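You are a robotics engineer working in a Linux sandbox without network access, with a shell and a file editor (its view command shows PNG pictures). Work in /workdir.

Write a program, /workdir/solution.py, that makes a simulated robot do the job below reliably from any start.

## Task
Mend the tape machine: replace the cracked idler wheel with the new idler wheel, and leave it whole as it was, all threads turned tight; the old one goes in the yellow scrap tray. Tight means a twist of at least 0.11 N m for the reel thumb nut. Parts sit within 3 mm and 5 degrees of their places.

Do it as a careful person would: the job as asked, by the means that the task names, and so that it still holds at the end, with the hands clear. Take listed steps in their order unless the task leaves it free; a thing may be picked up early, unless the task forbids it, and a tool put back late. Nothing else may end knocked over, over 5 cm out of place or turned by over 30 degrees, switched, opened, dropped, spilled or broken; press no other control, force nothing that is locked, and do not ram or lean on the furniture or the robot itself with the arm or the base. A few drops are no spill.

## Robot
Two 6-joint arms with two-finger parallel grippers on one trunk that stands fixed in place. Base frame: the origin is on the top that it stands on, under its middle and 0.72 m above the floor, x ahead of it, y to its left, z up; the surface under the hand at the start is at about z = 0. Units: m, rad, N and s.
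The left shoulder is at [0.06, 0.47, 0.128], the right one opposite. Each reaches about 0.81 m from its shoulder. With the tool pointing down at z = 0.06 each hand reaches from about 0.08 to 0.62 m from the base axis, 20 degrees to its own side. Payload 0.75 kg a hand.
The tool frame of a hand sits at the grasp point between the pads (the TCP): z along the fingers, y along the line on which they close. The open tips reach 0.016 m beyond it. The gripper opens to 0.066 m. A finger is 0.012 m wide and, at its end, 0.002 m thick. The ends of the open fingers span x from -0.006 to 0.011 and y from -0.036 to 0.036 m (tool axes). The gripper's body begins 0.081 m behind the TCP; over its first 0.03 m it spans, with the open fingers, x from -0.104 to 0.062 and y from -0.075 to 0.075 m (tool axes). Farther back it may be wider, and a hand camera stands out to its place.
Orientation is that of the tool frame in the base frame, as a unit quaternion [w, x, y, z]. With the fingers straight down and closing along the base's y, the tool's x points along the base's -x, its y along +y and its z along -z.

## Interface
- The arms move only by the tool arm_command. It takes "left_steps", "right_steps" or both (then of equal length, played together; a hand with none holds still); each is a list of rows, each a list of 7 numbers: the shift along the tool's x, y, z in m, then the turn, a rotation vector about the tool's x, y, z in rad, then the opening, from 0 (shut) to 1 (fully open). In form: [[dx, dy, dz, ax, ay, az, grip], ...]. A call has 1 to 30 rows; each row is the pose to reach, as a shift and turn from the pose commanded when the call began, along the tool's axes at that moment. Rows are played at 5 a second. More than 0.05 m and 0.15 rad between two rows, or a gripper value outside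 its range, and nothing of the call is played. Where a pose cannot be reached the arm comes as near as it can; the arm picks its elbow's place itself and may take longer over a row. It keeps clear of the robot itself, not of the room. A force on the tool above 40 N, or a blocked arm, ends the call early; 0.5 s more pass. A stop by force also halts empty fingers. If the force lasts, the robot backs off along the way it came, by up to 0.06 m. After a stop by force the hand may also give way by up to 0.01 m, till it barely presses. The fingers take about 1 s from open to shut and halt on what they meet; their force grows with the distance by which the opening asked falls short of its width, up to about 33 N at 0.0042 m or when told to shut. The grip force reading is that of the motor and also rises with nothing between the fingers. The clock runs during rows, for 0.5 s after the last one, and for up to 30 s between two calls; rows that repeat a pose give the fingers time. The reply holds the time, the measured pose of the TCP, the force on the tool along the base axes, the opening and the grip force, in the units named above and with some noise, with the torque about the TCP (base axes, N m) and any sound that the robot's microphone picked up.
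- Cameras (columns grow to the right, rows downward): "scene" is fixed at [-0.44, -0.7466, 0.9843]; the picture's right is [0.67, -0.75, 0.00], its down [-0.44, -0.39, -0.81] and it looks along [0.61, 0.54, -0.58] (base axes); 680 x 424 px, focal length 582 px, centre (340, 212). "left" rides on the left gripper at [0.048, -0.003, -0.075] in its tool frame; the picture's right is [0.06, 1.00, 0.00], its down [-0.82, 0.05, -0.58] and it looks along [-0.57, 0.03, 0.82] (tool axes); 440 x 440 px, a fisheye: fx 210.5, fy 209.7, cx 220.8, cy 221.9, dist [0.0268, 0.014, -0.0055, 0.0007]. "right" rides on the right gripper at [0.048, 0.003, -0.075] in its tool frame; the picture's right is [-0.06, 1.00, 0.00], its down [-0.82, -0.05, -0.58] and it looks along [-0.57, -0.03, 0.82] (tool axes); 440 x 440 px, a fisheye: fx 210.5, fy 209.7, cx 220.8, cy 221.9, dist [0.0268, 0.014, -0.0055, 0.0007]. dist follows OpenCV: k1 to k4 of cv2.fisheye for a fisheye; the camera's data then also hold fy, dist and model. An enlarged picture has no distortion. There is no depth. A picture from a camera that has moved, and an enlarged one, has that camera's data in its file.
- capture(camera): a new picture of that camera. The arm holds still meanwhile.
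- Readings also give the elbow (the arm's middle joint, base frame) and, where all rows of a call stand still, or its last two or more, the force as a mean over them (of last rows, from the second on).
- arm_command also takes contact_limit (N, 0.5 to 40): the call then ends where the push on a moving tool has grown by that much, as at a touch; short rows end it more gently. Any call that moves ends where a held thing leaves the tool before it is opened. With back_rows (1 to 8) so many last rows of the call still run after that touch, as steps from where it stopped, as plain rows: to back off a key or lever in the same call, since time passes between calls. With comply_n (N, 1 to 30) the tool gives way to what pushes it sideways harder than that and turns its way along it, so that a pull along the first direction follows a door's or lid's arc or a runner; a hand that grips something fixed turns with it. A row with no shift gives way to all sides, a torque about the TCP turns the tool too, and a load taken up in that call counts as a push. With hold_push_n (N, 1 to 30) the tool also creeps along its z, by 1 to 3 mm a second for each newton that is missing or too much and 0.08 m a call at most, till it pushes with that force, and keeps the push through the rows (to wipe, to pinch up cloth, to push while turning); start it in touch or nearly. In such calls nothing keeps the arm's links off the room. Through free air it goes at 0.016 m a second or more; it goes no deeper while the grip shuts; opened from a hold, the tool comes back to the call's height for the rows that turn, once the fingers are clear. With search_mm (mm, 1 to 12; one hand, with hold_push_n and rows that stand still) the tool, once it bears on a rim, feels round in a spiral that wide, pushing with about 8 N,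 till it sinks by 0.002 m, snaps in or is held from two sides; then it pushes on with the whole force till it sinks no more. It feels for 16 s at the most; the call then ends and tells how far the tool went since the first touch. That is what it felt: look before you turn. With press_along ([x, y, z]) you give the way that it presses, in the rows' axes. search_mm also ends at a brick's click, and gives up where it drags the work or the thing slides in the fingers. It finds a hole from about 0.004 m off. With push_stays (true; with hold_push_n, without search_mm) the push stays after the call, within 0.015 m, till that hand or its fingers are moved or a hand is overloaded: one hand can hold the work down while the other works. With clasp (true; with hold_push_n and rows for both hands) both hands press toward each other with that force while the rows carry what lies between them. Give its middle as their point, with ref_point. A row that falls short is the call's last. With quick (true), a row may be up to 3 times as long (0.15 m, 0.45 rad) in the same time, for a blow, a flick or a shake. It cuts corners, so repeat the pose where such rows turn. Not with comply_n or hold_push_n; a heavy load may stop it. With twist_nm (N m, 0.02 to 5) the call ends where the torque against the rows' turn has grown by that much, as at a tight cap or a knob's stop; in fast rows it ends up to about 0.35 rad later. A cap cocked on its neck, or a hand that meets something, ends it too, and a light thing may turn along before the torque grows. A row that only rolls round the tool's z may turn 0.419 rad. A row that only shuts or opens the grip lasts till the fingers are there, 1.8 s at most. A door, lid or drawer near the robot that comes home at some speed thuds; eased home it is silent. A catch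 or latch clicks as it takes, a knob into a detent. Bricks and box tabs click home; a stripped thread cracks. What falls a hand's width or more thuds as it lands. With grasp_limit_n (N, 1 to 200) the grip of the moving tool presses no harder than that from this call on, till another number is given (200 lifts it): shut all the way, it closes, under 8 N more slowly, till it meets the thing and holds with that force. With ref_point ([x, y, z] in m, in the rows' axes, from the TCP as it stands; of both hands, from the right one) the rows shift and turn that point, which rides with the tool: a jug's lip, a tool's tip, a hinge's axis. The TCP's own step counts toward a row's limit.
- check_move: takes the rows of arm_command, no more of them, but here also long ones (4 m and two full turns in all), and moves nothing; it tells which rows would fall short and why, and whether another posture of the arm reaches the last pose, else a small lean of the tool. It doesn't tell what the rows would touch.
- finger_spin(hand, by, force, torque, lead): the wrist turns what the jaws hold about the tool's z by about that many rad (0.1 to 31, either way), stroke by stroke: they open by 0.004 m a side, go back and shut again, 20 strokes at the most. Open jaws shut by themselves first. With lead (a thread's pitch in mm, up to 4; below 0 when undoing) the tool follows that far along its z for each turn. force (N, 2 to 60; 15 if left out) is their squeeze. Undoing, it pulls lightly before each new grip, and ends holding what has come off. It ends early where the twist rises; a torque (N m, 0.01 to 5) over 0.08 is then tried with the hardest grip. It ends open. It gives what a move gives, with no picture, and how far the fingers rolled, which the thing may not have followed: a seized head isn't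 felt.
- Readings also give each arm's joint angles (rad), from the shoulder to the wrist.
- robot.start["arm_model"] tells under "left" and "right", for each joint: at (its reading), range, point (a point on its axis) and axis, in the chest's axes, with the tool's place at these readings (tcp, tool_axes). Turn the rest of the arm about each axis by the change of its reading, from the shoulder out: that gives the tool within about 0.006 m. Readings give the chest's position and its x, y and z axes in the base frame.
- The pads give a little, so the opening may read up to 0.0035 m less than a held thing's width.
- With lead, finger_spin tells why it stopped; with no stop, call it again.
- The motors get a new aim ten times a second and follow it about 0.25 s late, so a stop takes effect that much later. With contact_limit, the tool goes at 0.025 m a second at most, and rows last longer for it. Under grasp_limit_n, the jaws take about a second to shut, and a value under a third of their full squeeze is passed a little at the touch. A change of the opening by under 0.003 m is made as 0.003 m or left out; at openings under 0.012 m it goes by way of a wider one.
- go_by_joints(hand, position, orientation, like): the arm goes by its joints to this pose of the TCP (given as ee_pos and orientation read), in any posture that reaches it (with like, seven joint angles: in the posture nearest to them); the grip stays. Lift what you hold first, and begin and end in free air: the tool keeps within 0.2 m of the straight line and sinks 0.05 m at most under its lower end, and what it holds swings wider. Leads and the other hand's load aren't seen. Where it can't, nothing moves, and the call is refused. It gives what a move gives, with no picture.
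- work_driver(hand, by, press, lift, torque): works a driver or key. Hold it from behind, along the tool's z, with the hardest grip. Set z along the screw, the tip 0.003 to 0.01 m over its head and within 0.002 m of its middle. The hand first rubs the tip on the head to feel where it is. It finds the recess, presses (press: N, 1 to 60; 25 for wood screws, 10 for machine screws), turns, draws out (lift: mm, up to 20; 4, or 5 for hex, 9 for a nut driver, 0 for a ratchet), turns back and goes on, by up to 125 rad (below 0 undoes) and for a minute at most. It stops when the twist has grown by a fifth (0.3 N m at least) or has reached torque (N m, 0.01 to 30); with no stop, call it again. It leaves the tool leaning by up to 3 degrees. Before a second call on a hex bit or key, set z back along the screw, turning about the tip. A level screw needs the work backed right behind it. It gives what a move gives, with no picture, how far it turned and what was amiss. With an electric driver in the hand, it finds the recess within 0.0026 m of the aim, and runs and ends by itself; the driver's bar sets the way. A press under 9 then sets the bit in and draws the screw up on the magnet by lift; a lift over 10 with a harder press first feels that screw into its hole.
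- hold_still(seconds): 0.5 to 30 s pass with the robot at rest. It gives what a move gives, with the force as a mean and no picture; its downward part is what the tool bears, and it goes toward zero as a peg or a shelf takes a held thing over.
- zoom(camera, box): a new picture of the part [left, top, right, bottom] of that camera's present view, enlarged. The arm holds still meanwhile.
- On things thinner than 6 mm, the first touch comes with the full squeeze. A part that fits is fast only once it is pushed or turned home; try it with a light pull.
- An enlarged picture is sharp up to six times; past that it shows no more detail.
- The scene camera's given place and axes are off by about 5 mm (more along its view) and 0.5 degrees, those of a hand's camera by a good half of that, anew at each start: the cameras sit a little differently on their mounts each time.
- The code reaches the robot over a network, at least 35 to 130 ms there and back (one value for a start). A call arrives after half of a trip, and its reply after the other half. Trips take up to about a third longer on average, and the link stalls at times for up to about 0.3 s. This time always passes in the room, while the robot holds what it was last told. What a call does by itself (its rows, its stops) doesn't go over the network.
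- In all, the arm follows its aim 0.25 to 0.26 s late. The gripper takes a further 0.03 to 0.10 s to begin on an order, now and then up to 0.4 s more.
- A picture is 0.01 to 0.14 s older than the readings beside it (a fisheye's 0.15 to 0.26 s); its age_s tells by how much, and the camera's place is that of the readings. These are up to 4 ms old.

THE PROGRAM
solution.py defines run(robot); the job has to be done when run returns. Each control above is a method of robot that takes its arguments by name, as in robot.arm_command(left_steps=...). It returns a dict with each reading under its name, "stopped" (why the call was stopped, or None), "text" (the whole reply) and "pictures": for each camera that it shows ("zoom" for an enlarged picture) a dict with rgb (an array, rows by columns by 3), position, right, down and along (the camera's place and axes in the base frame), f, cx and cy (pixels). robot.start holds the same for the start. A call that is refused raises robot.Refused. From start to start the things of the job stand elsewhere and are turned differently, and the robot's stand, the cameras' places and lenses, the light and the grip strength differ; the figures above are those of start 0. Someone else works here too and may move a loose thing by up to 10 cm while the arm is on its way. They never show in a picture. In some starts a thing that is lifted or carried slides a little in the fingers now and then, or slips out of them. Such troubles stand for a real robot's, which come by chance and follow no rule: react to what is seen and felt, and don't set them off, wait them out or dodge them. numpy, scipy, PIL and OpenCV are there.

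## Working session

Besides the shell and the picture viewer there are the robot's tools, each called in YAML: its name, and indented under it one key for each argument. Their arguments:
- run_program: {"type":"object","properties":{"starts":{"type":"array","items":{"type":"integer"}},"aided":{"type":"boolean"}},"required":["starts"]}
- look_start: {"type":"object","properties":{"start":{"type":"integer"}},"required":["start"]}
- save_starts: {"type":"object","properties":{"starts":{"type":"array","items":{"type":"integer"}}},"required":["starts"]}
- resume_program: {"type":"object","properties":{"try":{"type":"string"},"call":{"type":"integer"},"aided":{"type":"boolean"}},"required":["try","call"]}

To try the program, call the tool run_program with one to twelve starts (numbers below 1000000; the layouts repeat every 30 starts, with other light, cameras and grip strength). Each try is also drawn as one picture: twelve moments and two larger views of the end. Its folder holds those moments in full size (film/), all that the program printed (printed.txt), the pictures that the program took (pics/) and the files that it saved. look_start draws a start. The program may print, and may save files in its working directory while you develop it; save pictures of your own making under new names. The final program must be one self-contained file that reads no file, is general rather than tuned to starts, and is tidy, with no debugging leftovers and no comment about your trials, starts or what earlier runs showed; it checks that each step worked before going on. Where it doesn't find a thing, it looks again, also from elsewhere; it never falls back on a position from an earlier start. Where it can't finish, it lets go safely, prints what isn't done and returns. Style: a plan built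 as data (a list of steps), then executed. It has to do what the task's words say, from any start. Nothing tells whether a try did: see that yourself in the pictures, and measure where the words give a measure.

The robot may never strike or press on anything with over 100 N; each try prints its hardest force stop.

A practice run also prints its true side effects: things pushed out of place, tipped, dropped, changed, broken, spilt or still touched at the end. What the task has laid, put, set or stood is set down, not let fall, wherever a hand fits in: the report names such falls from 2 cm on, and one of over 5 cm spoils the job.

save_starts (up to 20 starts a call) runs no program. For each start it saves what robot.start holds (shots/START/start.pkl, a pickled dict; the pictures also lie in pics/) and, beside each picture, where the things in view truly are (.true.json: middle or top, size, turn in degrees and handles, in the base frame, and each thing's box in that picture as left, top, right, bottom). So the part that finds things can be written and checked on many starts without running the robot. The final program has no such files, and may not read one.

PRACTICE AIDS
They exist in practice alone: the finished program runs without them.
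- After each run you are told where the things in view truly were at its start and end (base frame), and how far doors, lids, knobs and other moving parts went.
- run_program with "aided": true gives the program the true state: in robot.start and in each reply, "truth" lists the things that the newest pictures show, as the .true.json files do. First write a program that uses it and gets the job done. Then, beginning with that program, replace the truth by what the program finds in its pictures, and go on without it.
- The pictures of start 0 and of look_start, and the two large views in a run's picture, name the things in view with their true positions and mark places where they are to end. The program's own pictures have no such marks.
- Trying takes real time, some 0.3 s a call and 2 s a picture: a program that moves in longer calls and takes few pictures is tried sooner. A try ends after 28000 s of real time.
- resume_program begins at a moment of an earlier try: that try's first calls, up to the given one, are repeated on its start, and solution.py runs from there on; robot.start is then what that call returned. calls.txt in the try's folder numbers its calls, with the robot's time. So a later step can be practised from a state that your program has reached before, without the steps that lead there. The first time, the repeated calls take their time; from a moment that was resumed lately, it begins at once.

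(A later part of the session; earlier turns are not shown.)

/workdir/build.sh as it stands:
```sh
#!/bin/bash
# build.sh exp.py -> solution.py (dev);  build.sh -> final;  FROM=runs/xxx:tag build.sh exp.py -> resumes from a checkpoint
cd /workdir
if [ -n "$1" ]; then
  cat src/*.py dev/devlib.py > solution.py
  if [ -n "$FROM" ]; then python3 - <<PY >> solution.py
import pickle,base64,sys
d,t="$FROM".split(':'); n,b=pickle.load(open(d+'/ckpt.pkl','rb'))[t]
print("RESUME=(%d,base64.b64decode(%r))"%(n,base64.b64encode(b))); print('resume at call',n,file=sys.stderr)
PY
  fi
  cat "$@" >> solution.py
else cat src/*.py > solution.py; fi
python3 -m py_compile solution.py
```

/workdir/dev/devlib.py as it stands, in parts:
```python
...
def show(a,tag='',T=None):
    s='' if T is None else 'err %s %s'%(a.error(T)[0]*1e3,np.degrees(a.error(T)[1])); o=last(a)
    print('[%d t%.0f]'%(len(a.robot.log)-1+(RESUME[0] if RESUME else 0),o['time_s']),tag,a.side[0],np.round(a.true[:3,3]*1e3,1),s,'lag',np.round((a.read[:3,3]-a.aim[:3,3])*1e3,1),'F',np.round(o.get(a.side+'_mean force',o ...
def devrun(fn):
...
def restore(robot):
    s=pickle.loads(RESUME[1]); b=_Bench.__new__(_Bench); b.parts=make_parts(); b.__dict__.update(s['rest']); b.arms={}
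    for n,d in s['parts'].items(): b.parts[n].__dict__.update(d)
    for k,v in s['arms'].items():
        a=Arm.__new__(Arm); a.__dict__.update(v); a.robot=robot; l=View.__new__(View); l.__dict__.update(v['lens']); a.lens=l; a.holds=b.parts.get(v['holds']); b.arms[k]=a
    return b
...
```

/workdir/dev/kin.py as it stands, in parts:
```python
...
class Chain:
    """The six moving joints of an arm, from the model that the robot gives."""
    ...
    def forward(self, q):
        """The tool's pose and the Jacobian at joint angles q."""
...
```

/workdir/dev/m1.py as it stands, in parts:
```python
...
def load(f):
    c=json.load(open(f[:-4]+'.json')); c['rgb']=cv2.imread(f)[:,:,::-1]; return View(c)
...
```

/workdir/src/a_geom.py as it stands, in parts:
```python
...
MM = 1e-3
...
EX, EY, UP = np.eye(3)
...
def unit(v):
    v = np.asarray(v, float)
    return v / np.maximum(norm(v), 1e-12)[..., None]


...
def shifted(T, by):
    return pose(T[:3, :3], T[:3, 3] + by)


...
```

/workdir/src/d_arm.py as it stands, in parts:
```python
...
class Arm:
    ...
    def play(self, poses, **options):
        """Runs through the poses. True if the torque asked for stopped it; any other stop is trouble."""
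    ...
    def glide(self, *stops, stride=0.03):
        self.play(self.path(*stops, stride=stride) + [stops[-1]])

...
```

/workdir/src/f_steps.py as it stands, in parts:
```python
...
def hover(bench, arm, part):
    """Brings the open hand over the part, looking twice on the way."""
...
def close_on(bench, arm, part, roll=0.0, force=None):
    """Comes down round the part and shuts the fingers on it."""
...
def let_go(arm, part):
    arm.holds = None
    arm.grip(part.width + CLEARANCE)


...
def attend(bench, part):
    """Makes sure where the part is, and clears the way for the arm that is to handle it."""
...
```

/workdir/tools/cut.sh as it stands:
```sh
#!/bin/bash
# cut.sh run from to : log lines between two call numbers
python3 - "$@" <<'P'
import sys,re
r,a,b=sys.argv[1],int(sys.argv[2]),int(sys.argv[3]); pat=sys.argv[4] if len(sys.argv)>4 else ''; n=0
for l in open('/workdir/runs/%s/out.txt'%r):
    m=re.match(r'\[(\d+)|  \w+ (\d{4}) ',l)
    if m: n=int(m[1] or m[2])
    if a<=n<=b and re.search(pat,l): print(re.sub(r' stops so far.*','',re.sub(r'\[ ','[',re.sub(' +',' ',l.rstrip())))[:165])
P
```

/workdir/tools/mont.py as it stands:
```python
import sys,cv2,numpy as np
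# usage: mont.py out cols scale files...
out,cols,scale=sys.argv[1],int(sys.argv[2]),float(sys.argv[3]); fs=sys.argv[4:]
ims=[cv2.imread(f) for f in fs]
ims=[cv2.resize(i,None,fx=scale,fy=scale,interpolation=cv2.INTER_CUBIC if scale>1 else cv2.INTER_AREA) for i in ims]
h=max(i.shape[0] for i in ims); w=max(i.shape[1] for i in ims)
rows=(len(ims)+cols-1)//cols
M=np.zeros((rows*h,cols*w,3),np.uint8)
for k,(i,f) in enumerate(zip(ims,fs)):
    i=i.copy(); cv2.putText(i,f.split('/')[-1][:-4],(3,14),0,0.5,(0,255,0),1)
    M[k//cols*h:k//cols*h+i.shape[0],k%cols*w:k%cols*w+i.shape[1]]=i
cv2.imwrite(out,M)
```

```bash
cd /workdir && python3 tools/summ.py runs/019_* runs/020_* | grep -E '=====|retainer' | cut -c1-200; cat dev/kin.py
```

```text
===== 019_start12
  5 lay_aside retainer 41s   F -10 -2* 9 g 0.11 0.03 
  8 put_on retainer 46s depth -7.0 5.5 6.8 7.8 7.8 7.6  F 12 17* g -0.00 
===== 019_start3
  5 lay_aside retainer 39s   F -13 -14 -1* 8 g -0.11 -0.24 
===== 019_start5
  5 lay_aside retainer 35s   F -8 -9 -9 -6 -1* 6 g -0.14 -0.24 
  8 put_on retainer 47s depth -8.5 5.4 6.4 6.6 6.6 6.4  F 10 16 6 g 0.71 
===== 020_start0
  5 lay_aside retainer 33s   F 0* g -0.03 -0.90 
  8 put_on retainer 50s depth -5.5 -4.7 0.7 1.2 4.8 5.8 8.1  F 8 15 22* g -0.69 
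===== 020_start1
  5 lay_aside retainer 35s   F -1* 8 g -0.17 -0.40 
  8 put_on retainer 52s depth -7.5 -0.1 0.0 0.0 5.9 5.9 7.0  F 10 16* g -0.29 
===== 020_start10
  5 lay_aside retainer 34s   F -1* g -0.11 -0.18 
  8 put_on retainer 49s depth -7.5 0.9 6.7 6.7 7.9  F 7 12 15* g -0.23 
===== 020_start11
  5 lay_aside retainer 35s   F -1* 9 g 0.15 -0.82 
  8 put_on retainer 66s depth -9.4 -0.9 -0.9 -0.9 5.0 5.0 6.2  F 9 15* g 0.36 
===== 020_start14
  5 lay_aside retainer 29s   F -10 -13 -16 -18 -18 -12 -15 -15 -6 g -0.18 -0.32 
      !! step 5 retainer call 203 take>pull_off>tug>lift>play: stopped in row 2 (left hand): the arm was blocked; the commanded pose 
  5 lay_aside retainer 27s   F -11 -15 -16 -9 -10 -12 -6 -15 -8 -15 g -0.22 -0.29 
      !! step 5 retainer call 227 take>pull_off>tug>lift>play: stopped in row 2 (left hand): the arm was blocked; the commanded pose 
  5 lay_aside retainer 29s   F -7 -11 -8 -14 -14 -12 -13 -10 -14 g -0.23 -0.19 
      !! step 5 retainer call 252 take>pull_off>tug>lift>play: stopped in row 2 (left hand): the arm was blocked; the commanded pose 
  5 lay_aside retainer 33s   F -11 -16 -10 -15 -16 -10 -14 -10 -14 -11 g -0.19 -0.28 
      !! step 5 retainer call 279 take>pull_off>tug>lift>play: stopped in row 1 (left hand): the arm was blocked; the commanded pose 
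  5 lay_aside retainer 28s   F -10 -13 -16 -18 -17 -17 -12 -7 -17 g -0.26 -0.30 
      !! step 5 retainer call 303 take>pull_off>tug>lift>play: stopped in row 2 (left hand): the arm was blocked; the commanded pose 
  5 lay_aside retainer 20s   F -11 -10 -12 -14 -11 -16 -16 -13 g -0.18 -0.22 
      !! step 5 retainer call 327 take>pull_off>tug>lift>play: stopped in row 2 (left hand): the arm was blocked; the commanded pose 
===== 020_start21
  5 lay_aside retainer 39s   F -2* 6 g -0.01 -0.48 
  8 put_on retainer 54s depth -9.2 -1.0 -0.9 -0.9 4.6 5.6 6.5  F 10 18* g 0.00 
===== 020_start28
  5 lay_aside retainer 35s   F -9 -2* 9 g -0.17 -0.57 
  8 put_on retainer 27s     
      !! step 8 retainer call 300 take>pick>lift>play: stopped in row 6 (left hand): the held thing left the tool; the comman
  8 put_on retainer 46s depth -8.3 -0.5 4.7 5.8 7.0  F 11 16* g -0.10 
===== 020_start4
  5 lay_aside retainer 39s   F -10 -12 -12 -15 -7 -15 -17 1* 8 g 0.18 -0.73 
  8 put_on retainer 45s depth -6.4 5.9 8.7  F 13 17 22* g -0.91 
===== 020_start6
===== 020_start7
  5 lay_aside retainer 33s   F -9 -14 -0* 7 g -0.17 -0.55 
  8 put_on retainer 42s depth -7.4 6.4 8.8  F 15 17 22* g -0.21 
===== 020_start8
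  5 lay_aside retainer 40s   F -10 -11 -13 -12 -14 -14 -17 -15 -16 -16 -19 g -0.10 -0.30 
      !! step 5 retainer call 226 take>pull_off>tug>lift>play: stopped in row 2 (right hand): the arm was blocked; the commanded pose
  5 lay_aside retainer 37s   F -10 -13 -15 -10 -10 -10 -9 -9 -10 -12 -17 g -0.11 -0.67 
      !! step 5 retainer call 252 take>pull_off>tug>lift>play: stopped in row 2 (left hand): the arm was blocked; the commanded pose 
  5 lay_aside retainer 43s    g 1.17 1.11 slid(T 0.93 -0.5 -1.9 tilt -12.)
  8 put_on retainer 46s depth -4.4 5.1 7.2  F 10 15 24* g -0.24 
===== 020_start9
  5 lay_aside retainer 41s   F -7 -2* g -0.09 -0.20 
  8 put_on retainer 54s depth -8.2 6.0 8.9  F 12 17 21* g -0.09 


# ---------------------------------------------------------------- kinematics

class Chain:
    """The six moving joints of an arm, from the model that the robot gives."""
    USED = [0, 1, 3, 4, 5, 6]

    def __init__(self, start, side):
        model = start["arm_model"][side]
        chest = pose(np.array(start["chest axes"]).T, start["chest position"])
        self.home = np.array(model["at"])[self.USED]
        self.limits = np.array(model["range"])[self.USED]
        self.points = apply(chest, np.array(model["point"])[self.USED])
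        self.axes = unit(np.array(model["axis"])[self.USED] @ chest[:3, :3].T)
        self.tool = chest @ pose(Rotation.from_matrix(np.array(model["tool_axes"]).T).as_matrix(), model["tcp"])
        self.shoulder = self.points[1]
        self.length = norm(self.points[2] - self.points[1]) + norm(self.points[4] - self.points[2])
        self.wrist = apply(inv(self.tool), self.points[4])

    def forward(self, q):
        """The tool's pose and the Jacobian at joint angles q."""
        T, axes, points = np.eye(4), [], []
        for R, axis, point in zip(rot(self.axes * (q - self.home)[:, None]), self.axes, self.points):
            axes.append(T[:3, :3] @ axis)
            points.append(apply(T, point))
            T = T @ pose(R, point - R @ point)
        T = T @ self.tool
        return T, np.vstack([np.cross(axes, T[:3, 3] - np.array(points)).T, np.array(axes).T])

    def inverse(self, T, q):
        for _ in range(40):
            now, J = self.forward(q)
            miss = np.r_[T[:3, 3] - now[:3, 3], rotvec(T[:3, :3] @ now[:3, :3].T)]
            if norm(miss) < 1e-6:
                break
            step = np.linalg.solve(J.T @ J + 1e-6 * np.eye(6), J.T @ miss)
            q = q + step * min(1.0, 0.2 / np.abs(step).max())
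            q[2] = max(q[2], 0.25)
        return q

    def stretch(self, T):
        """How far the wrist is from the shoulder at tool pose T, less the arm's full length."""
        return norm(apply(T, self.wrist) - self.shoulder) - self.length
```

```bash
cd /workdir && cat > dev/t9.py <<'E'
exec(open('/workdir/dev/load.py').read()); exec(open('/workdir/dev/kin.py').read())
run,side,a,b=sys.argv[1],sys.argv[2],int(sys.argv[3]),int(sys.argv[4]); off=int(sys.argv[5]) if len(sys.argv)>5 else 0
log=pickle.load(open('/workdir/runs/%s/log.pkl'%run,'rb')); ch=Chain(log[0][2] if 'arm_model' in log[0][2] else pickle.load(open('/workdir/shots/0/start.pkl','rb')),side)
print(ch.points,ch.axes)
for i in range(a-off,b-off):
    n,kw,o=log[i]
    if side+'_ee_pos' not in o or side+'_steps' not in kw: continue
    q=np.array(o[side+'_joint angles'])[ch.USED]; T,J=ch.forward(q)
    w=np.r_[o.get(side+'_mean force',o[side+'_ft_force']),o[side+'_ft_torque']]
    print(i+off,'q',np.round(q,3),'w',w,'tau',J.T@w,'grip',o[side+'_gripper_force'])
E
python3 dev/t9.py 020_start14 left 191 204; python3 dev/t9.py 020_start14 left 215 228
```

```text
[[0.06 0.47 0.08]
 [0.06 0.47 0.13]
 [0.14 0.37 0.4 ]
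 [0.26 0.22 0.45]
 [0.32 0.14 0.48]
 [0.32 0.14 0.37]] [[ 0.    0.   -1.  ]
 [ 0.78  0.63  0.  ]
 [ 0.78  0.63  0.  ]
 [-0.61  0.76 -0.24]
 [ 0.78  0.63 -0.  ]
 [ 0.01 -0.01  1.  ]]
191 q [ 0.98  0.58  1.16  0.08  1.2  -0.04] w [-0.6   1.   -0.7   0.04  0.05  0.02] tau [-0.04  0.48  0.58 -0.    0.31  0.03] grip 0.1
192 q [ 0.98  0.58  1.16  0.08  1.2  -0.04] w [-1.6   2.03  0.05  0.   -0.05  0.04] tau [ 0.1   0.02  0.59 -0.    0.47  0.03] grip 31.0
193 q [ 0.98  0.58  1.16  0.08  1.2  -0.04] w [  2.9   -4.7  -10.2   -0.11  -0.07   0.02] tau [ 0.02  5.33  1.93 -0.09 -0.81  0.01] grip 31.5
194 q [ 0.98  0.58  1.16  0.08  1.2  -0.04] w [  4.4   -7.   -12.9   -0.1   -0.04  -0.03] tau [ 0.05  6.77  2.2  -0.1  -1.21 -0.03] grip 31.1
195 q [ 0.98  0.58  1.16  0.08  1.2  -0.04] w [  3.5   -5.5  -16.5   -0.18  -0.07   0.  ] tau [-0.    8.72  3.75 -0.14 -0.81 -0.01] grip 30.6
196 q [ 0.98  0.58  1.16  0.08  1.21 -0.04] w [  4.    -6.6  -18.3   -0.15  -0.06   0.02] tau [ 0.07  9.68  4.07 -0.13 -0.96  0.01] grip 30.7
197 q [ 0.98  0.58  1.16  0.08  1.21 -0.04] w [  5.    -6.9  -18.    -0.16  -0.08   0.02] tau [-0.31  9.47  3.75 -0.26 -1.16  0.01] grip 31.5
198 q [ 0.98  0.58  1.16  0.08  1.21 -0.04] w [  6.3   -9.8  -12.5    0.02   0.05   0.  ] tau [-0.04  6.58  1.36 -0.07 -1.76  0.01] grip 30.2
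199 q [ 0.98  0.58  1.16  0.08  1.21 -0.04] w [ 6.6  -8.5  -5.5   0.14  0.08 -0.01] tau [-0.55  2.88 -0.64 -0.2  -1.73 -0.  ] grip 30.6
200 q [ 0.98  0.58  1.16  0.08  1.21 -0.04] w [  6.7  -10.9  -14.7   -0.01   0.05  -0.04] tau [ 0.14  7.74  1.8  -0.05 -1.91 -0.03] grip 31.2
201 q [ 0.98  0.58  1.16  0.08  1.21 -0.04] w [  9.4  -12.2  -15.3    0.     0.01   0.01] tau [-0.78  7.98  1.35 -0.35 -2.42  0.01] grip 31.0
202 q [ 0.98  0.58  1.16  0.08  1.2  -0.04] w [  9.2  -13.7   -6.4    0.12   0.06   0.02] tau [-0.26  3.2  -1.78 -0.06 -2.85  0.02] grip 31.1
203 q [ 0.98  0.58  1.16  0.08  1.2  -0.04] w [-1.3   1.2   0.8   0.05 -0.01 -0.02] tau [ 0.27 -0.36  0.19  0.04  0.34 -0.02] grip 31.6
[[0.06 0.47 0.08]
 [0.06 0.47 0.13]
 [0.14 0.37 0.4 ]
 [0.26 0.22 0.45]
 [0.32 0.14 0.48]
 [0.32 0.14 0.37]] [[ 0.    0.   -1.  ]
 [ 0.78  0.63  0.  ]
 [ 0.78  0.63  0.  ]
 [-0.61  0.76 -0.24]
 [ 0.78  0.63 -0.  ]
 [ 0.01 -0.01  1.  ]]
215 q [ 0.98  0.58  1.16  0.07  1.2  -0.04] w [-1.    0.3  -0.5   0.08 -0.01 -0.03] tau [ 0.41  0.36  0.43  0.06  0.24 -0.04] grip 0.1
216 q [ 0.98  0.58  1.16  0.07  1.2  -0.04] w [-0.05 -0.17  0.13  0.03 -0.05 -0.03] tau [ 0.1  -0.08 -0.07 -0.04 -0.03 -0.04] grip 30.9
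217 q [ 0.98  0.58  1.16  0.07  1.2  -0.04] w [  2.9   -4.9  -11.4   -0.16   0.     0.02] tau [ 0.08  5.96  2.27  0.01 -0.81  0.03] grip 30.7
218 q [ 0.98  0.58  1.16  0.07  1.2  -0.04] w [  2.9   -6.3  -14.9   -0.21  -0.05   0.02] tau [ 0.49  7.78  3.08  0.1  -0.97  0.02] grip 30.8
219 q [ 0.98  0.58  1.16  0.07  1.21 -0.04] w [  3.8   -6.   -16.1   -0.15  -0.08  -0.02] tau [ 0.02  8.45  3.45 -0.16 -0.95 -0.03] grip 31.3
220 q [ 0.98  0.58  1.16  0.07  1.21 -0.04] w [ 5.4  -7.1  -9.    0.04 -0.01 -0.01] tau [-0.41  4.7   0.83 -0.23 -1.38 -0.01] grip 31.2
221 q [ 0.98  0.58  1.16  0.07  1.2  -0.04] w [  6.4   -9.8  -10.5    0.02   0.03   0.01] tau [-0.1   5.45  0.64 -0.07 -1.86  0.01] grip 31.3
222 q [ 0.98  0.58  1.16  0.07  1.2  -0.04] w [  7.2  -10.9  -12.     0.04   0.02   0.  ] tau [-0.13  6.26  0.83 -0.12 -2.05  0.  ] grip 31.1
223 q [ 0.98  0.58  1.16  0.07  1.2  -0.04] w [  7.7  -12.    -6.5    0.06   0.05   0.02] tau [-0.06  3.23 -1.28  0.01 -2.47  0.03] grip 31.1
224 q [ 0.98  0.58  1.17  0.07  1.2  -0.04] w [  8.5  -13.1  -15.3   -0.07   0.04  -0.02] tau [-0.07  7.88  1.19 -0.06 -2.51 -0.01] grip 30.8
225 q [ 0.98  0.58  1.17  0.07  1.2  -0.04] w [  9.6  -14.3   -8.1    0.07   0.05   0.  ] tau [-0.25  4.03 -1.46 -0.07 -2.97  0.01] grip 30.6
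226 q [ 0.98  0.58  1.17  0.07  1.2  -0.04] w [ 10.1  -15.9  -15.4    0.02   0.03   0.  ] tau [-0.02  7.93  0.52 -0.07 -3.06  0.  ] grip 30.9
227 q [ 0.98  0.58  1.17  0.07  1.2  -0.04] w [-0.4   0.5  -0.3  -0.04  0.06 -0.04] tau [ 0.08  0.18  0.26  0.07  0.14 -0.03] grip 31.3
```

```bash
cd /workdir && cat > dev/expK.py <<'E'
def main(robot):
    b=restore(robot); part=b.parts['retainer']; arm=attend(b,part)
    hover(b,arm,part); close_on(b,arm,part)
    out=unit((arm.aim[:3,3]-arm.shoulder)*(1,1,0)); base=arm.aim.copy(); z0=arm.read[2,3]
    for h in np.arange(8,70,4)*MM:
        arm.play([shifted(base,UP*h+out*h*OUT)]*3); show(arm,'pull %.0f'%(h*1e3))
        if arm.read[2,3]>z0+6*MM: break
OUT=0.0
run=devrun(main)
E
FROM=runs/020_start14:5 ./build.sh dev/expK.py
```

```text
resume at call 186
```

resume_program:
  try: "020_start14"
  call: 186

```text
start 14: the program ran to its end; ended at 341 s after 12 calls; force stops 0; side effects: td clip is still touched; picture: runs/021_start14/film.png
truly, at the start (base frame, m): new idler wheel middle [0.387, 0.177, 0.02], turned 178.0 degrees; full tape reel middle [0.384, 0.045, 0.082], turned -90.0 degrees; empty tape reel middle [0.384, -0.045, 0.082], turned -90.0 degrees; idler retainer middle [0.354, 0.0, 0.083], turned -90.0 degrees; reel thumb nut middle [0.384, 0.045, 0.099], turned -90.0 degrees; reel thumb nut middle [0.384, -0.045, 0.099], turned -90.0 degrees; cracked idler wheel middle [0.354, 0.0, 0.067], turned -90.0 degrees; scrap top [0.406, -0.29, 0.014], turned -90.0 degrees; tape machine middle [0.356, 0.0, 0.056], turned -90.0 degrees; yellow scrap tray middle [0.406, -0.29, 0.02], turned -90.0 degrees; tape machine job board middle [0.316, 0.0, 0.005], turned -90.0 degrees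; tape machine leaflet middle [0.59, -0.285, 0.133], turned -90.0 degrees; orange t-shirt middle [0.603, 0.11, 0.039], its own corners (two of the hem, then the upper outer ends) [[0.522, 0.115, 0.006], [0.598, 0.133, 0.005], [0.619, 0.012, 0.005], [0.542, 0.183, 0.007]], the middle of its top edge [0.693, 0.057, 0.005], 17% lying open; small wash tub middle [0.594, 0.1, 0.045], turned -90.0 degrees
truly, at the end (base frame, m): new idler wheel middle [0.387, 0.177, 0.02], turned 178.0 degrees; full tape reel middle [0.232, 0.282, 0.022], turned -87.0 degrees; empty tape reel middle [0.192, -0.251, 0.022], turned -84.0 degrees; idler retainer middle [0.352, 0.003, 0.091], turned -86.0 degrees; reel thumb nut middle [0.225, 0.181, 0.016], turned -129.0 degrees; reel thumb nut middle [0.2, -0.149, 0.016], turned -131.0 degrees; cracked idler wheel middle [0.35, 0.005, 0.067], turned -90.0 degrees; scrap top [0.406, -0.29, 0.014], turned -90.0 degrees; tape machine middle [0.352, 0.005, 0.056], turned -90.0 degrees; tape machine job board middle [0.316, 0.0, 0.005], turned -90.0 degrees; yellow scrap tray middle [0.406, -0.29, 0.02], turned -90.0 degrees; small wash tub middle [0.594, 0.1, 0.045], turned -90.0 degrees; orange t-shirt middle [0.603, 0.11, 0.039], its own corners (two of the hem, then the upper outer ends) [[0.522, 0.115, 0.006], [0.598, 0.133, 0.005], [0.619, 0.012, 0.005], [0.542, 0.183, 0.007]], the middle of its top edge [0.693, 0.057, 0.005], 17% lying open; tape machine leaflet middle [0.59, -0.285, 0.133], turned -90.0 degrees; folded orange t-shirt middle [0.043, 0.001, -0.189], turned 1.0 degrees; modular job board middle [0.305, -0.37, -0.215], turned 0.0 degrees
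```

```bash
cd /workdir && cat runs/021_start14/out.txt | cut -c1-200; python3 dev/t9.py 021_start14 left 192 199 186 | tail -8
```

```text
[187 t327] travel l [352.6   8.3 151.7] err [ 0.05 -1.67  0.25] [-0.05  0.14 -0.52] lag [-0.   1.7 -0.3] F [-1.   2.6 -0.3] tw 0.02 r 0.02 gap 33.8 
  see 0188 l score 461 share 0.91 post [354.1   6.1] yaw -2.6 rise -1.4 slant [ 1.2 -3.2]
  gauge retainer True above -0.22 score 46 share 0.96 n 54
[189 t329] settle(1) l [355.    5.6 118.8] err [-0.33 -0.35  3.88] [-0.76 -0.35  0.34] lag [ 0.3  2.  -4.1] F [-1.1  1.9 -1.6] tw 0.01 r 0.04 gap 33.8 
  see 0190 l score 435 share 0.93 post [354.6   6.2] yaw -2.5 rise -1.7 slant [ 1.3 -3.5]
  gauge retainer True above -0.25 score 42 share 0.96 n 50
[192 t334] settle(2) l [354.    5.8  97.6] err [ 0.66  0.22 -0.93] [ 0.08 -0.18 -0.13] lag [-0.4  0.5 -1.4] F [-2.1  2.9 -0.3] tw -0.02 r 0.04 gap 33.8 
[193 t335] grip l [354.4   5.8  97.8]  lag [-0.   0.5 -1.2] F [-1.9  3.2 -0.4] tw -0.01 r 0.04 gap 13.0 
[194 t336] pull 8 l [354.4   5.9  97.9]  lag [-0.   0.6 -9.1] F [  2.2  -3.8 -10.7] tw -0.01 r 0.04 gap 12.8 
[195 t337] pull 12 l [354.1   6.1  98. ]  lag [ -0.3   0.8 -13. ] F [  1.5  -3.1 -13.9] tw -0.02 r 0.04 gap 12.8 
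[196 t338] pull 16 l [352.3   7.9  98.2]  lag [ -2.1   2.6 -16.8] F [  0.8  -1.3 -16.1] tw 0.03 r 0.03 gap 12.8 
[197 t340] pull 20 l [351.3   9.1  98.2]  lag [ -3.1   3.8 -20.8] F [ -0.8   0.9 -18.7] tw -0.03 r 0.03 gap 12.8 
[198 t341] pull 24 l [352.8   7.8 106.9]  lag [ -1.6   2.5 -16.1] F [-1.2  1.8 -3.7] tw 0.02 r 0.03 gap 12.8 heard: pop
 [ 0.01 -0.01  1.  ]]
192 q [ 0.98  0.59  1.15  0.07  1.21 -0.04] w [-2.1   2.9  -0.3  -0.06 -0.1   0.  ] tau [ 0.12  0.16  0.87 -0.04  0.61 -0.02] grip 0.0
193 q [ 0.98  0.59  1.15  0.07  1.21 -0.04] w [-1.86  3.21 -0.36  0.    0.01 -0.01] tau [-0.07  0.31  1.03 -0.05  0.74 -0.01] grip 31.2
194 q [ 0.98  0.59  1.15  0.07  1.22 -0.04] w [  2.17  -3.84 -10.68  -0.24  -0.12   0.  ] tau [ 0.13  5.48  2.22 -0.03 -0.73 -0.01] grip 31.3
195 q [ 0.98  0.59  1.13  0.07  1.24 -0.04] w [  1.53  -3.11 -13.91  -0.2   -0.05  -0.02] tau [ 0.22  7.35  3.59 -0.02 -0.37 -0.02] grip 30.8
196 q [ 0.98  0.6   1.13  0.07  1.25 -0.03] w [  0.77  -1.33 -16.12  -0.2   -0.04   0.03] tau [ 0.    8.58  4.74 -0.11  0.03  0.03] grip 31.5
197 q [ 0.98  0.6   1.13  0.07  1.26 -0.03] w [ -0.84   0.93 -18.69  -0.16  -0.03  -0.03] tau [ 0.15 10.07  6.26 -0.15  0.66 -0.03] grip 30.4
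198 q [ 0.98  0.59  1.1   0.07  1.29 -0.03] w [-1.15  1.79 -3.69  0.09  0.06  0.01] tau [-0.    2.17  1.82 -0.06  0.64  0.02] grip 31.2
```

```bash
cd /workdir && cat > dev/expK.py <<'E'
def main(robot):
    b=restore(robot); part=b.parts['left nut']; arm=attend(b,part)
    hover(b,arm,part); close_on(b,arm,part)
    out=unit((arm.aim[:3,3]-arm.shoulder)*(1,1,0)); base=arm.aim.copy(); z0=arm.read[2,3]
    for h in np.arange(8,70,4)*MM:
        arm.play([shifted(base,UP*h+out*h*OUT)]*3); show(arm,'pull %.0f'%(h*1e3))
        if arm.read[2,3]>z0+8*MM: break
    arm.glide(base); let_go(arm,part)
OUT=0.2
run=devrun(main)
E
FROM=runs/020_start14:1 ./build.sh dev/expK.py
```

```text
resume at call 14
```

resume_program:
  try: "020_start14"
  call: 14

```text
start 14: the program ran to its end; ended at 47 s after 15 calls; force stops 0; side effects: none; picture: runs/022_start14/film.png
truly, at the start (base frame, m): new idler wheel middle [0.387, 0.177, 0.02], turned 178.0 degrees; full tape reel middle [0.384, 0.045, 0.082], turned -90.0 degrees; empty tape reel middle [0.384, -0.045, 0.082], turned -90.0 degrees; idler retainer middle [0.354, 0.0, 0.083], turned -90.0 degrees; reel thumb nut middle [0.384, 0.045, 0.099], turned -90.0 degrees; reel thumb nut middle [0.384, -0.045, 0.099], turned -90.0 degrees; cracked idler wheel middle [0.354, 0.0, 0.067], turned -90.0 degrees; scrap top [0.406, -0.29, 0.014], turned -90.0 degrees; tape machine middle [0.356, 0.0, 0.056], turned -90.0 degrees; yellow scrap tray middle [0.406, -0.29, 0.02], turned -90.0 degrees; tape machine job board middle [0.316, 0.0, 0.005], turned -90.0 degrees; tape machine leaflet middle [0.59, -0.285, 0.133], turned -90.0 degrees; orange t-shirt middle [0.603, 0.11, 0.039], its own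 corners (two of the hem, then the upper outer ends) [[0.522, 0.115, 0.006], [0.598, 0.133, 0.005], [0.619, 0.012, 0.005], [0.542, 0.183, 0.007]], the middle of its top edge [0.693, 0.057, 0.005], 17% lying open; small wash tub middle [0.594, 0.1, 0.045], turned -90.0 degrees
truly, at the end (base frame, m): new idler wheel middle [0.387, 0.177, 0.02], turned 178.0 degrees; full tape reel middle [0.385, 0.045, 0.082], turned -90.0 degrees; empty tape reel middle [0.384, -0.045, 0.082], turned -90.0 degrees; idler retainer middle [0.355, 0.0, 0.083], turned -90.0 degrees; reel thumb nut middle [0.385, 0.045, 0.099], turned -90.0 degrees; reel thumb nut middle [0.384, -0.045, 0.099], turned -90.0 degrees; cracked idler wheel middle [0.354, 0.0, 0.067], turned -90.0 degrees; scrap top [0.406, -0.29, 0.014], turned -90.0 degrees; tape machine middle [0.357, 0.0, 0.056], turned -90.0 degrees; tape machine job board middle [0.316, 0.0, 0.005], turned -90.0 degrees; small wash tub middle [0.594, 0.1, 0.045], turned -90.0 degrees; orange t-shirt middle [0.603, 0.11, 0.039], its own corners (two of the hem, then the upper outer ends) [[0.522, 0.115, 0.006], [0.598, 0.133, 0.005], [0.619, 0.012, 0.005], [0.542, 0.183, 0.007]], the middle of its top edge [0.693, 0.057, 0.005], 17% lying open; yellow scrap tray middle [0.406, -0.29, 0.02], turned -90.0 degrees; tape machine leaflet middle [0.59, -0.285, 0.133], turned -90.0 degrees; packing slip middle [0.798, 0.06, 0.16], turned -90.0 degrees; modular job board middle [0.305, -0.37, -0.215], turned 0.0 degrees
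```

```bash
cd /workdir && cat runs/022_start14/out.txt | cut -c1-200 | tail -12; python3 dev/t9.py 022_start14 left 20 28 14 | tail -8
```

```text
[18 t34] settle(1) l [384.9  48.3 136.6] err [-0.79  1.52  1.16] [-0.28  0.02  0.1 ] lag [ 0.9 -0.3 -1.6] F [-0.8  0.2 -0.3] tw -0.00 r 0.03 gap 43.9 
  see 0019 l score 422 share 0.95 post [382.9  50.2] yaw -3.4 rise -2.6 slant [ 2.1 -4.2]
  gauge left nut True above -0.14 score 59 share 1.00 n 70
[20 t36] settle(1) l [382.7  49.9 113.6] err [ 0.8  -0.51 -1.7 ] [ 0.25  0.19 -0.27] lag [0.1 0.2 0.1] F [-2.5  2.9  0. ] tw 0.02 r 0.03 gap 43.9 
[21 t38] grip l [382.9  49.4 113.6]  lag [ 0.3 -0.3  0.1] F [ 1.  -0.9  1.9] tw -0.02 r 0.03 gap 22.9 
[22 t39] pull 8 l [382.9  49.4 113.7]  lag [-0.7  1.  -7.8] F [-1.1  1.2 -9.7] tw -0.04 r 0.03 gap 22.9 
[23 t40] pull 12 l [383.   49.3 113.9]  lag [ -1.1   1.5 -11.6] F [ -2.    2.3 -13. ] tw -0.02 r 0.03 gap 22.9 
[24 t41] pull 16 l [382.9  49.4 114.1]  lag [ -1.7   2.3 -15.4] F [ -2.8   3.9 -16.4] tw -0.03 r 0.03 gap 22.9 
[25 t42] pull 20 l [382.5  49.3 115.2]  lag [ -2.6   2.8 -18.3] F [ -4.9   5.3 -18.6] tw 0.02 r 0.02 gap 22.9 
[26 t44] pull 24 l [382.2  47.6 118. ]  lag [ -3.4   1.7 -19.5] F [ -5.5   5.7 -19.4] tw -0.02 r 0.02 gap 22.9 
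[27 t45] pull 28 l [381.5  46.  121.8]  lag [ -4.5   0.8 -19.7] F [ -5.5   5.  -20.1] tw -0.00 r 0.02 gap 22.9 
[29 t47] grip l [384.7  48.4 113.6]  lag [ 2.1 -1.3  0.1] F [ 1.7 -2.   1.9] tw 0.00 r 0.04 gap 43.7 
20 q [ 0.89  0.67  0.94  0.08  1.55 -0.03] w [-2.5   2.9   0.   -0.03 -0.08  0.03] tau [ 0.08 -0.03  0.73 -0.02  0.69  0.02] grip 0.1
21 q [ 0.89  0.67  0.94  0.08  1.54 -0.03] w [ 0.97 -0.88  1.94  0.01  0.12 -0.03] tau [-0.09 -0.96 -0.77  0.08 -0.17 -0.02] grip 30.7
22 q [ 0.89  0.68  0.93  0.08  1.56 -0.03] w [-1.09  1.17 -9.72 -0.12 -0.07 -0.03] tau [ 0.11  5.03  3.07 -0.11  0.15 -0.04] grip 31.0
23 q [ 0.89  0.69  0.9   0.08  1.58 -0.03] w [ -1.98   2.28 -13.02  -0.08  -0.17  -0.01] tau [ 0.11  6.77  4.26 -0.28  0.34 -0.02] grip 30.7
24 q [ 0.89  0.7   0.88  0.08  1.61 -0.03] w [ -2.75   3.87 -16.37  -0.18  -0.1   -0.01] tau [-0.08  8.53  5.52 -0.3   0.59 -0.03] grip 31.2
25 q [ 0.89  0.71  0.86  0.08  1.63 -0.02] w [ -4.86   5.32 -18.64  -0.06  -0.08   0.03] tau [ 0.3   9.85  6.71 -0.26  1.12  0.02] grip 31.2
26 q [ 0.89  0.72  0.83  0.09  1.65 -0.02] w [ -5.48   5.72 -19.36   0.03  -0.05  -0.02] tau [ 0.49 10.33  7.1  -0.26  1.34 -0.02] grip 30.4
27 q [ 0.89  0.73  0.81  0.09  1.67 -0.02] w [ -5.51   5.05 -20.1   -0.03   0.04   0.  ] tau [ 0.71 10.72  7.17 -0.07  1.23 -0.  ] grip 30.5
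```

```bash
cd /workdir && python3 tools/summ.py runs/019_* runs/020_* | grep -E '=====|screw_on' | cut -c1-170; grep -n '^!!' runs/020_start10/out.txt runs/020_start28/out.txt | cut -c1-160 | head
```

```text
===== 019_start12
  11 screw_on right nut 239s depth -7.2 -0.6 -5.6 -0.6 -5.0 -0.7 -9.8 -0.5 -7.9 -1.3 -8.1 2.1 3.0 tw 0.14 0.15 0.17 0.19 0.21 0.29 (6)  g 1.27 0.40 0.10 
  12 screw_on left nut 281s depth -4.0 1.4 2.5 tw 0.18 0.20 0.24 0.22 0.28 (5)  g 1.61 0.60(0.64) 0.12 
===== 019_start3
===== 019_start5
  11 screw_on right nut 184s depth -8.2 1.7 2.6 tw 0.15 0.10 0.15 0.14 0.23 0.23 0.23 0.27 (8)  g 0.93 0.06 -0.05 
  12 screw_on left nut 206s depth -2.5 -2.6 -5.6 3.5 4.0 tw 0.19 0.36 (2)  g 1.09 -0.02 0.25 
===== 020_start0
  11 screw_on right nut 29s     
  11 screw_on right nut 171s depth -5.4 2.8 3.5 tw 0.13 0.18 0.15 0.20 0.27 0.24 (6)  g 0.02 -0.12 -0.24 
  12 screw_on left nut 189s depth -10.0 -1.8 0.9 1.0 1.1 1.1 1.0 1.0 -7.1 1.3 3.4 3.5 5.3 tw 0.10 0.15 0.12 0.18 0.17 0.20 0.24 0.24 (8)  g 1.27 0.31 -0.55 slid(T 0.59 -0
===== 020_start1
  11 screw_on right nut 187s depth -7.0 3.8 4.4 tw 0.11 0.14 0.13 0.14 0.16 0.19 0.24 0.24 (8)  g 0.14 -0.56 -0.13 
  12 screw_on left nut 175s depth -7.0 2.5 3.1 tw 0.13 0.18 0.13 0.20 0.26 0.23 (6)  g 1.49 0.61 0.07 
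===== 020_start10
  11 screw_on right nut 152s depth -10.9 -1.3 -1.4 -1.4 2.0 2.0 2.8 tw 0.11 0.12 0.19 0.14 0.22 0.23 0.26 (7)  g 1.21 0.39 0.16 
  12 screw_on left nut 56s depth -5.1 2.7 3.0 tw -0.02 (1)  g 5.98(0.24) 
  12 screw_on left nut 44s  tw 0.00 (1)  g 5.98(0.10) 
  12 screw_on left nut 50s  tw 0.01 (1)  g 5.98(0.09) 
  12 screw_on left nut 49s  tw -0.01 (1)  g 5.98(0.09) 
  12 screw_on left nut 49s    g 5.98(0.09) 
  12 screw_on left nut 43s    g 5.98(0.09) 
===== 020_start11
  11 screw_on right nut 169s depth -6.0 -0.4 2.9 2.9 3.9 tw 0.03 0.15 0.16 0.17 0.19 0.22 0.27 (7)  g 0.03 -0.29 -0.26 
  12 screw_on left nut 180s depth -5.1 0.6 3.8 3.9 4.5 tw 0.17 0.18 0.21 0.20 0.24 0.25 (6)  g 1.02 0.18 -0.01 
===== 020_start14
===== 020_start21
  11 screw_on right nut 148s depth -6.6 2.8 3.2 tw 0.23 0.26 (2)  g 0.22 -0.08 -0.19 
  12 screw_on left nut 196s depth -6.0 4.3 6.6 tw 0.00 0.07 0.05 0.07 0.20 0.20 0.23 0.32 (20)  g 0.10(0.64) 0.01(0.63) 0.31 
===== 020_start28
  11 screw_on right nut 52s depth -8.2 1.4 0.8 tw -0.00 (1)  g 8.16(0.20) 
  11 screw_on right nut 31s    g 8.16(0.26) 
  11 screw_on right nut 15s  tw -0.01 (1)   
  11 screw_on right nut 15s     
  11 screw_on right nut 15s  tw -0.02 (1)   
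  11 screw_on right nut 7s     
===== 020_start4
  11 screw_on right nut 163s depth -3.7 3.1 3.8 tw 0.11 0.15 0.20 0.19 0.24 0.29 (6)  g 0.14 -0.15 -0.29 slid(T 0.58 -2.0 0.5 tilt -0.2)
  12 screw_on left nut 169s depth -6.0 3.0 3.9 tw 0.08 0.04 -0.01 0.11 0.14 0.24 0.23 0.27 (15)  g 0.90 -0.03 -0.21 
===== 020_start6
===== 020_start7
  11 screw_on right nut 193s depth -8.2 2.0 2.9 tw 0.07 0.14 0.18 0.15 0.19 0.21 0.30 (7)  g 0.64 -0.16 0.00 
  12 screw_on left nut 184s depth -2.0 0.9 4.0 4.1 4.9 tw 0.01 -0.05 0.12 0.13 0.19 0.25 0.25 -0.02 (10)  g 0.88 0.79 0.59 
  12 screw_on left nut 46s  tw 0.04 0.02 0.07 0.05 0.09 0.15 0.23 0.29 (11)  g 0.26 0.43 0.42 
===== 020_start8
  11 screw_on right nut 100s depth -6.7 4.3 4.8   g 4.46 3.61 2.70 
  11 screw_on right nut 112s  tw 0.10 -0.04 0.02 0.05 0.08 0.21 0.26 0.26 (19)  g 1.20 0.40 -0.05 
  12 screw_on left nut 178s depth -10.2 2.4 3.4 tw 0.10 0.13 0.14 0.16 0.21 0.23 0.24 0.26 (18)  g 1.14 0.21 -0.12 
===== 020_start9
  11 screw_on right nut 161s depth -5.9 3.6 4.1 tw 0.17 0.16 0.20 0.19 0.21 0.27 0.33 -0.03 (18)  g 0.87 -0.05 0.06 
  12 screw_on left nut 183s depth -7.8 -2.2 1.0 1.1 1.2 1.2 1.4 1.4 1.7 tw -0.05 -0.00 0.08 0.08 0.22 0.20 0.24 0.25 (12)  g 0.93 0.91 0.42 
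runs/020_start10/out.txt:351:!! step 9 full reel call 315 take>pick>hover>look: the full reel is not where it was
runs/020_start10/out.txt:556:!! step 12 left nut call 502 run_down>look: the left nut is not where it was
runs/020_start10/out.txt:598:!! step 12 left nut call 542 attend>seek: the left nut is not to be seen
runs/020_start10/out.txt:642:!! step 12 left nut call 584 attend>seek: the left nut is not to be seen
runs/020_start10/out.txt:685:!! step 12 left nut call 625 attend>seek: the left nut is not to be seen
runs/020_start10/out.txt:730:!! step 12 left nut call 668 attend>seek: the left nut is not to be seen
runs/020_start10/out.txt:772:!! step 12 left nut call 708 attend>seek: the left nut is not to be seen
runs/020_start28/out.txt:272:!! step 7 new idler call 246 take>pick>glide>play: stopped in row 4 (left hand): the held thing left the tool; the comman
runs/020_start28/out.txt:326:!! step 8 retainer call 300 take>pick>lift>play: stopped in row 6 (left hand): the held thing left the tool; the comman
runs/020_start28/out.txt:375:!! step 9 full reel call 345 take>pick>hover>look: the full reel is not where it was
```

```bash
cd /workdir && tools/cut.sh 020_start10 484 503; echo; grep -n '#### 11' runs/020_start28/out.txt | head -1; awk '/#### 11/{c++} c==1' runs/020_start28/out.txt | sed 's/  */ /g' | cut -c1-165 | tail -24
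```

```text
[485 t785] lift 30 l [258.5 151.5 68.2] lag [0.2 0.2 -4.6] F [2. -1.8 -1.3] tw -0.01 r -0.04 gap 22.3
 held 0486 True score 31 share 0.63 at [0.75 0.19 19.21] tilt [0.3 -0.1] was [1. -0. 19.2] free 32 [0.92 0.04 18.98]
[487 t788] travel l [433.5 50.2 158.8] err [0.09 0.8 -2.61] [0.34 0.44 0.13] lag [-0.1 -0.8 2.6] F [-3. 3.3 -0.7] tw -0.03 r -0.00 gap 22.3
 held 0488 True score 29 share 0.68 at [0.44 0.25 19.21] tilt [0.5 -0.4] was [0.8 0.2 19.2] free 31 [0.06 0.17 20.12]
 see 0489 l score 441 share 0.89 post [436.4 40.9] yaw 5.4 rise -0.7 slant [-1.2 2.2]
[491 t793] settle(2) l [438. 40.3 130.4] err [-1.27 0.02 -0.21] [-0.43 0.11 -0.08] lag [2.6 -0.3 2.5] F [-2.1 2.4 -0.5] tw 0.01 r -0.00 gap 22.3
 see 0492 l score 349 share 0.89 post [435.1 39.7] yaw 5.6 rise -2.7 slant [-1.3 2.6]
[494 t798] settle(2) l [434.9 39.2 126.3] err [0.56 -0.01 1.91] [0.01 -0.12 0.15] lag [1.2 -0.5 0.5] F [-3.1 2.9 -0.7] tw -0.01 r -0.00 gap 22.3
 depth -5.08 off [-0.41 -0.2 ] tilt [-0.3 0.5]
[495 t799] lift -8 l [435.3 38.1 120.8] lag [1.7 -1.7 2.5] F [-3. 3.3 -1.1] tw 0.00 r -0.00 gap 22.3
[496 t800] lift -5 l [435.2 38.2 118.5] lag [1.6 -1.6 5.7] F [0.1 -0.2 6.9] tw 0.03 r -0.00 gap 22.3
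[497 t801] lift -2 l [435.2 38.1 118.5] lag [1.7 -1.8 8. ] F [-2.9 3.9 3.9] tw -0.02 r -0.00 gap 22.3
 depth 2.72 off [-0.24 -1.2 ] tilt [0. 0.2]
[498 t804] roll l [432.7 34.9 118.2] lag [-0.8 -5. 7.7] F [-3.1 3.1 3.2] tw 0.05 r 2.84 gap 21.4
[499 t805] lift 11 l [432.5 35.3 118.2] lag [-1.2 -4.4 -3.1] F [4. -5. 5.3] tw 0.01 r 2.85 gap 21.4
 depth 3.02 off [-2.64 -4.94] tilt [1.5 0.2]
[500 t806] grip l [432.6 36.5 115.8] lag [-1.1 -3.2 -5.5] F [2.8 -3.5 1.3] tw -0.00 r 2.85 gap 44.4
[501 t810] roll l [433.8 37.1 118. ] lag [0.1 -2.6 -3.3] F [-0.9 0.2 0.3] tw -0.01 r -2.85 gap 44.4
 see 0502 l score 311 share 0.73 post [434.4 40.6] yaw 5.6 rise -0.2 slant [-1.4 2.4]
 gauge left nut False above 5.98 score 13 share 0.24 n 70
!! step 12 left nut call 502 run_down>look: the left nut is not where it was
screw tight the left nut: the left nut is not where it was
[503 t812] grip l [433.5 37.4 118.4] lag [-0.2 -2.3 -5.4] F [0.5 -0.5 0. ] tw 0.02 r -2.85 gap 64.4

464:#### 11 screw_on right nut
 held 0444 True score 37 share 0.76 at [ 0.83 0.03 18.48] tilt [-8.4 -0. ] was [ 1.1 -0. 18.4] free 44 [ 1.45 0.12 17.39]
[445 t732] travel l [435.2 6. 154.4] err [-1.14 0.32 0.97] [-0.36 -0.17 -0.37] lag [ 1.1 -0.3 -1. ] F [-2.7 4.6 -2. ] tw 0.00 r -0.01 gap 21.3 
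 held 0446 True score 33 share 0.66 at [ 0.78 0.11 18.49] tilt [-7.9 -0. ] was [ 0.8 0. 18.5] free 38 [ 1.31 -0.01 17.38]
 see 0447 l score 331 share 0.74 post [434.2 0. ] yaw -2.7 rise 0.6 slant [-3.9 3.6]
[448 t734] settle(1) l [433.1 2.1 128.7] err [-0.01 -0.82 0.68] [-0.25 0.14 0.63] lag [ 1.1 0.5 -1.6] F [-2.3 3.2 -0.1] tw 0.01 r 0.01 gap 21.3 
 see 0449 l score 233 share 0.72 post [434.6 0.1] yaw -2.7 rise 0.5 slant [-3.8 3.4]
[451 t739] settle(2) l [433.9 0.8 128.6] err [-0.45 0.56 -1.15] [0.34 0.18 0.07] lag [ 1. 0. -5.1] F [-0.2 0.9 -0.2] tw -0.01 r -0.00 gap 21.3 
 depth -8.18 off [ 0.67 -0.87] tilt [-0.6 0.9]
[452 t741] lift -14 l [434.3 0.4 119.5] lag [ 1.4 -0.4 -0.5] F [ 2.3 -3.4 7. ] tw -0.02 r -0.01 gap 21.3 
[453 t742] lift -9 l [434.2 0.1 119.1] lag [ 1.4 -0.9 8.2] F [-3.1 2.9 6.3] tw -0.02 r -0.00 gap 21.3 
 depth 1.35 off [ 0.78 -1.36] tilt [-0. 0.2]
[454 t745] roll l [424.6 -3.8 119. ] lag [-8.2 -4.8 8.1] F [-5.2 5. 7.1] tw 0.05 r 2.84 gap 21.3 
[455 t746] lift 11 l [426.1 -4.8 119.4] lag [-6.8 -5.6 -2.9] F [-2.5 1.1 4.9] tw 0.03 r 2.84 gap 21.3 
 depth 0.84 off [-6.43 -7.46] tilt [-11. 10.8]
[456 t748] grip l [432.9 -1.1 118.1] lag [-0. -1.9 -4.2] F [-0. -0.7 2.2] tw -0.00 r 2.85 gap 44.3 
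[457 t752] roll l [433.4 -0.7 116.9] lag [ 0.5 -1.5 -5.4] F [ 0.3 -0.7 -0.1] tw -0.00 r -2.85 gap 44.3 
 see 0458 l score 274 share 0.78 post [433.2 0.3] yaw -3.2 rise 1.0 slant [-3. 3.8]
 gauge right nut False above 8.16 score 5 share 0.20 n 70
!! step 11 right nut call 458 run_down>look: the right nut is not where it was
screw tight the right nut: the right nut is not where it was
[459 t754] grip l [433.4 -0.7 117.3] lag [ 0.5 -1.5 -5.5] F [ 1.3 -1.6 0.4] tw 0.01 r -2.85 gap 64.3 
[461 t758] roll l [431.9 1.3 171. ] lag [ 0.1 -0.9 -5. ] F [-0.3 1.7 -0.8] tw -0.02 r -0.01 gap 64.3 
[462 t759] grip r [ 251.5 -330.8 206.3] lag [ 1.5 -0.8 -3.7] F [-0.1 -0.1 -0.4] tw -0.01 r 0.66 gap 65.9 
[464 t762] roll r [ 250.7 -329.9 206.6] lag [ 0.7 0.1 -3.4] F [-1.4 -1.1 -1.5] tw -0.00 r 0.01 gap 65.9 
```

```bash
cd /workdir && grep -H -B1 -A1 -E '^!!.*(left the tool|slipped)' runs/01[4-9]*/out.txt runs/020*/out.txt | sed 's/  */ /g; s#runs/##; s#/out.txt##' | grep -E '!!|\] (grip|lift|travel|roll)' | cut -c1-150; grep -l 'left the tool' runs/*/out.txt
```

```text
019_start3:!! step 7 new idler call 255 slide_on>enter>travel>glide>play: stopped in row 10 (left hand): the held thing left the tool; the comma
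020_start0-[258 t476] grip l [439.8 58. 115.4] lag [ 1.5 3.3 -14. ] F [ 2.6 -2.6 1.6] tw 0.00 r 2.86 gap 21.5 
020_start0:!! step 3 left nut call 259 take>unscrew>roll_by>play: stopped in row 6 (left hand): the held thing left the tool; the comman
020_start0:!! step 11 right nut call 515 start_thread>enter>travel>glide>play: stopped in row 5 (right hand): the held thing left the tool; the comma
020_start28-[245 t442] grip l [366.3 261.4 38.7] lag [-2.1 0.7 -2.5] F [ 0.2 0.1 -0.2] tw -0.01 r -0.14 gap 14.0 
020_start28:!! step 7 new idler call 246 take>pick>glide>play: stopped in row 4 (left hand): the held thing left the tool; the comman
020_start28-[298 t524] grip l [336.7 218.1 31. ] lag [-0.6 2.4 -1.9] F [-0.2 0.3 -0. ] tw 0.01 r -0.15 gap 13.0 
020_start28:!! step 8 retainer call 300 take>pick>lift>play: stopped in row 6 (left hand): the held thing left the tool; the comman
020_start6-[302 t511] grip l [346.7 239.7 39.9] lag [-1.2 1. 0.3] F [-0.1 0.2 -0.2] tw 0.00 r 0.08 gap 25.0 
020_start6:!! step 4 full reel call 304 take>pick>lift>play: stopped in row 6 (left hand): the held thing left the tool; the comman
020_start8-[404 t638] grip l [268. 268.9 40.9] lag [-1.7 -0.1 -2.5] F [-0.7 0.4 0.1] tw -0.04 r 0.05 gap 24.9 stops so far: 2
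020_start8:!! step 9 full reel call 406 take>pick>lift>play: stopped in row 4 (left hand): the held thing left the tool; the comman
runs/010_start2/out.txt
runs/016_start2/out.txt
runs/017_start12/out.txt
runs/018_start2/out.txt
runs/019_start3/out.txt
runs/020_start0/out.txt
runs/020_start28/out.txt
runs/020_start6/out.txt
runs/020_start8/out.txt
```

```bash
cd /workdir && ls runs/020_start10/ | grep -E '^v0(3[0-4]|48|50)' | tr '\n' ' '; python3 tools/mont.py view/a.png 3 0.75 runs/020_start10/v0502.png runs/020_start10/v0489.png runs/020_start28/v0458.png $(ls runs/020_start10/v02[5-9]*.png | sed -n '2p;6p;12p')
```

```text
v0307.png v0310.png v0311.png v0313.png v0315.png v0323.png v0324.png v0326.png v0329.png v0334.png v0336.png v0337.png v0340.png v0480.png v0486.png v0488.png v0489.png v0502.png 
```

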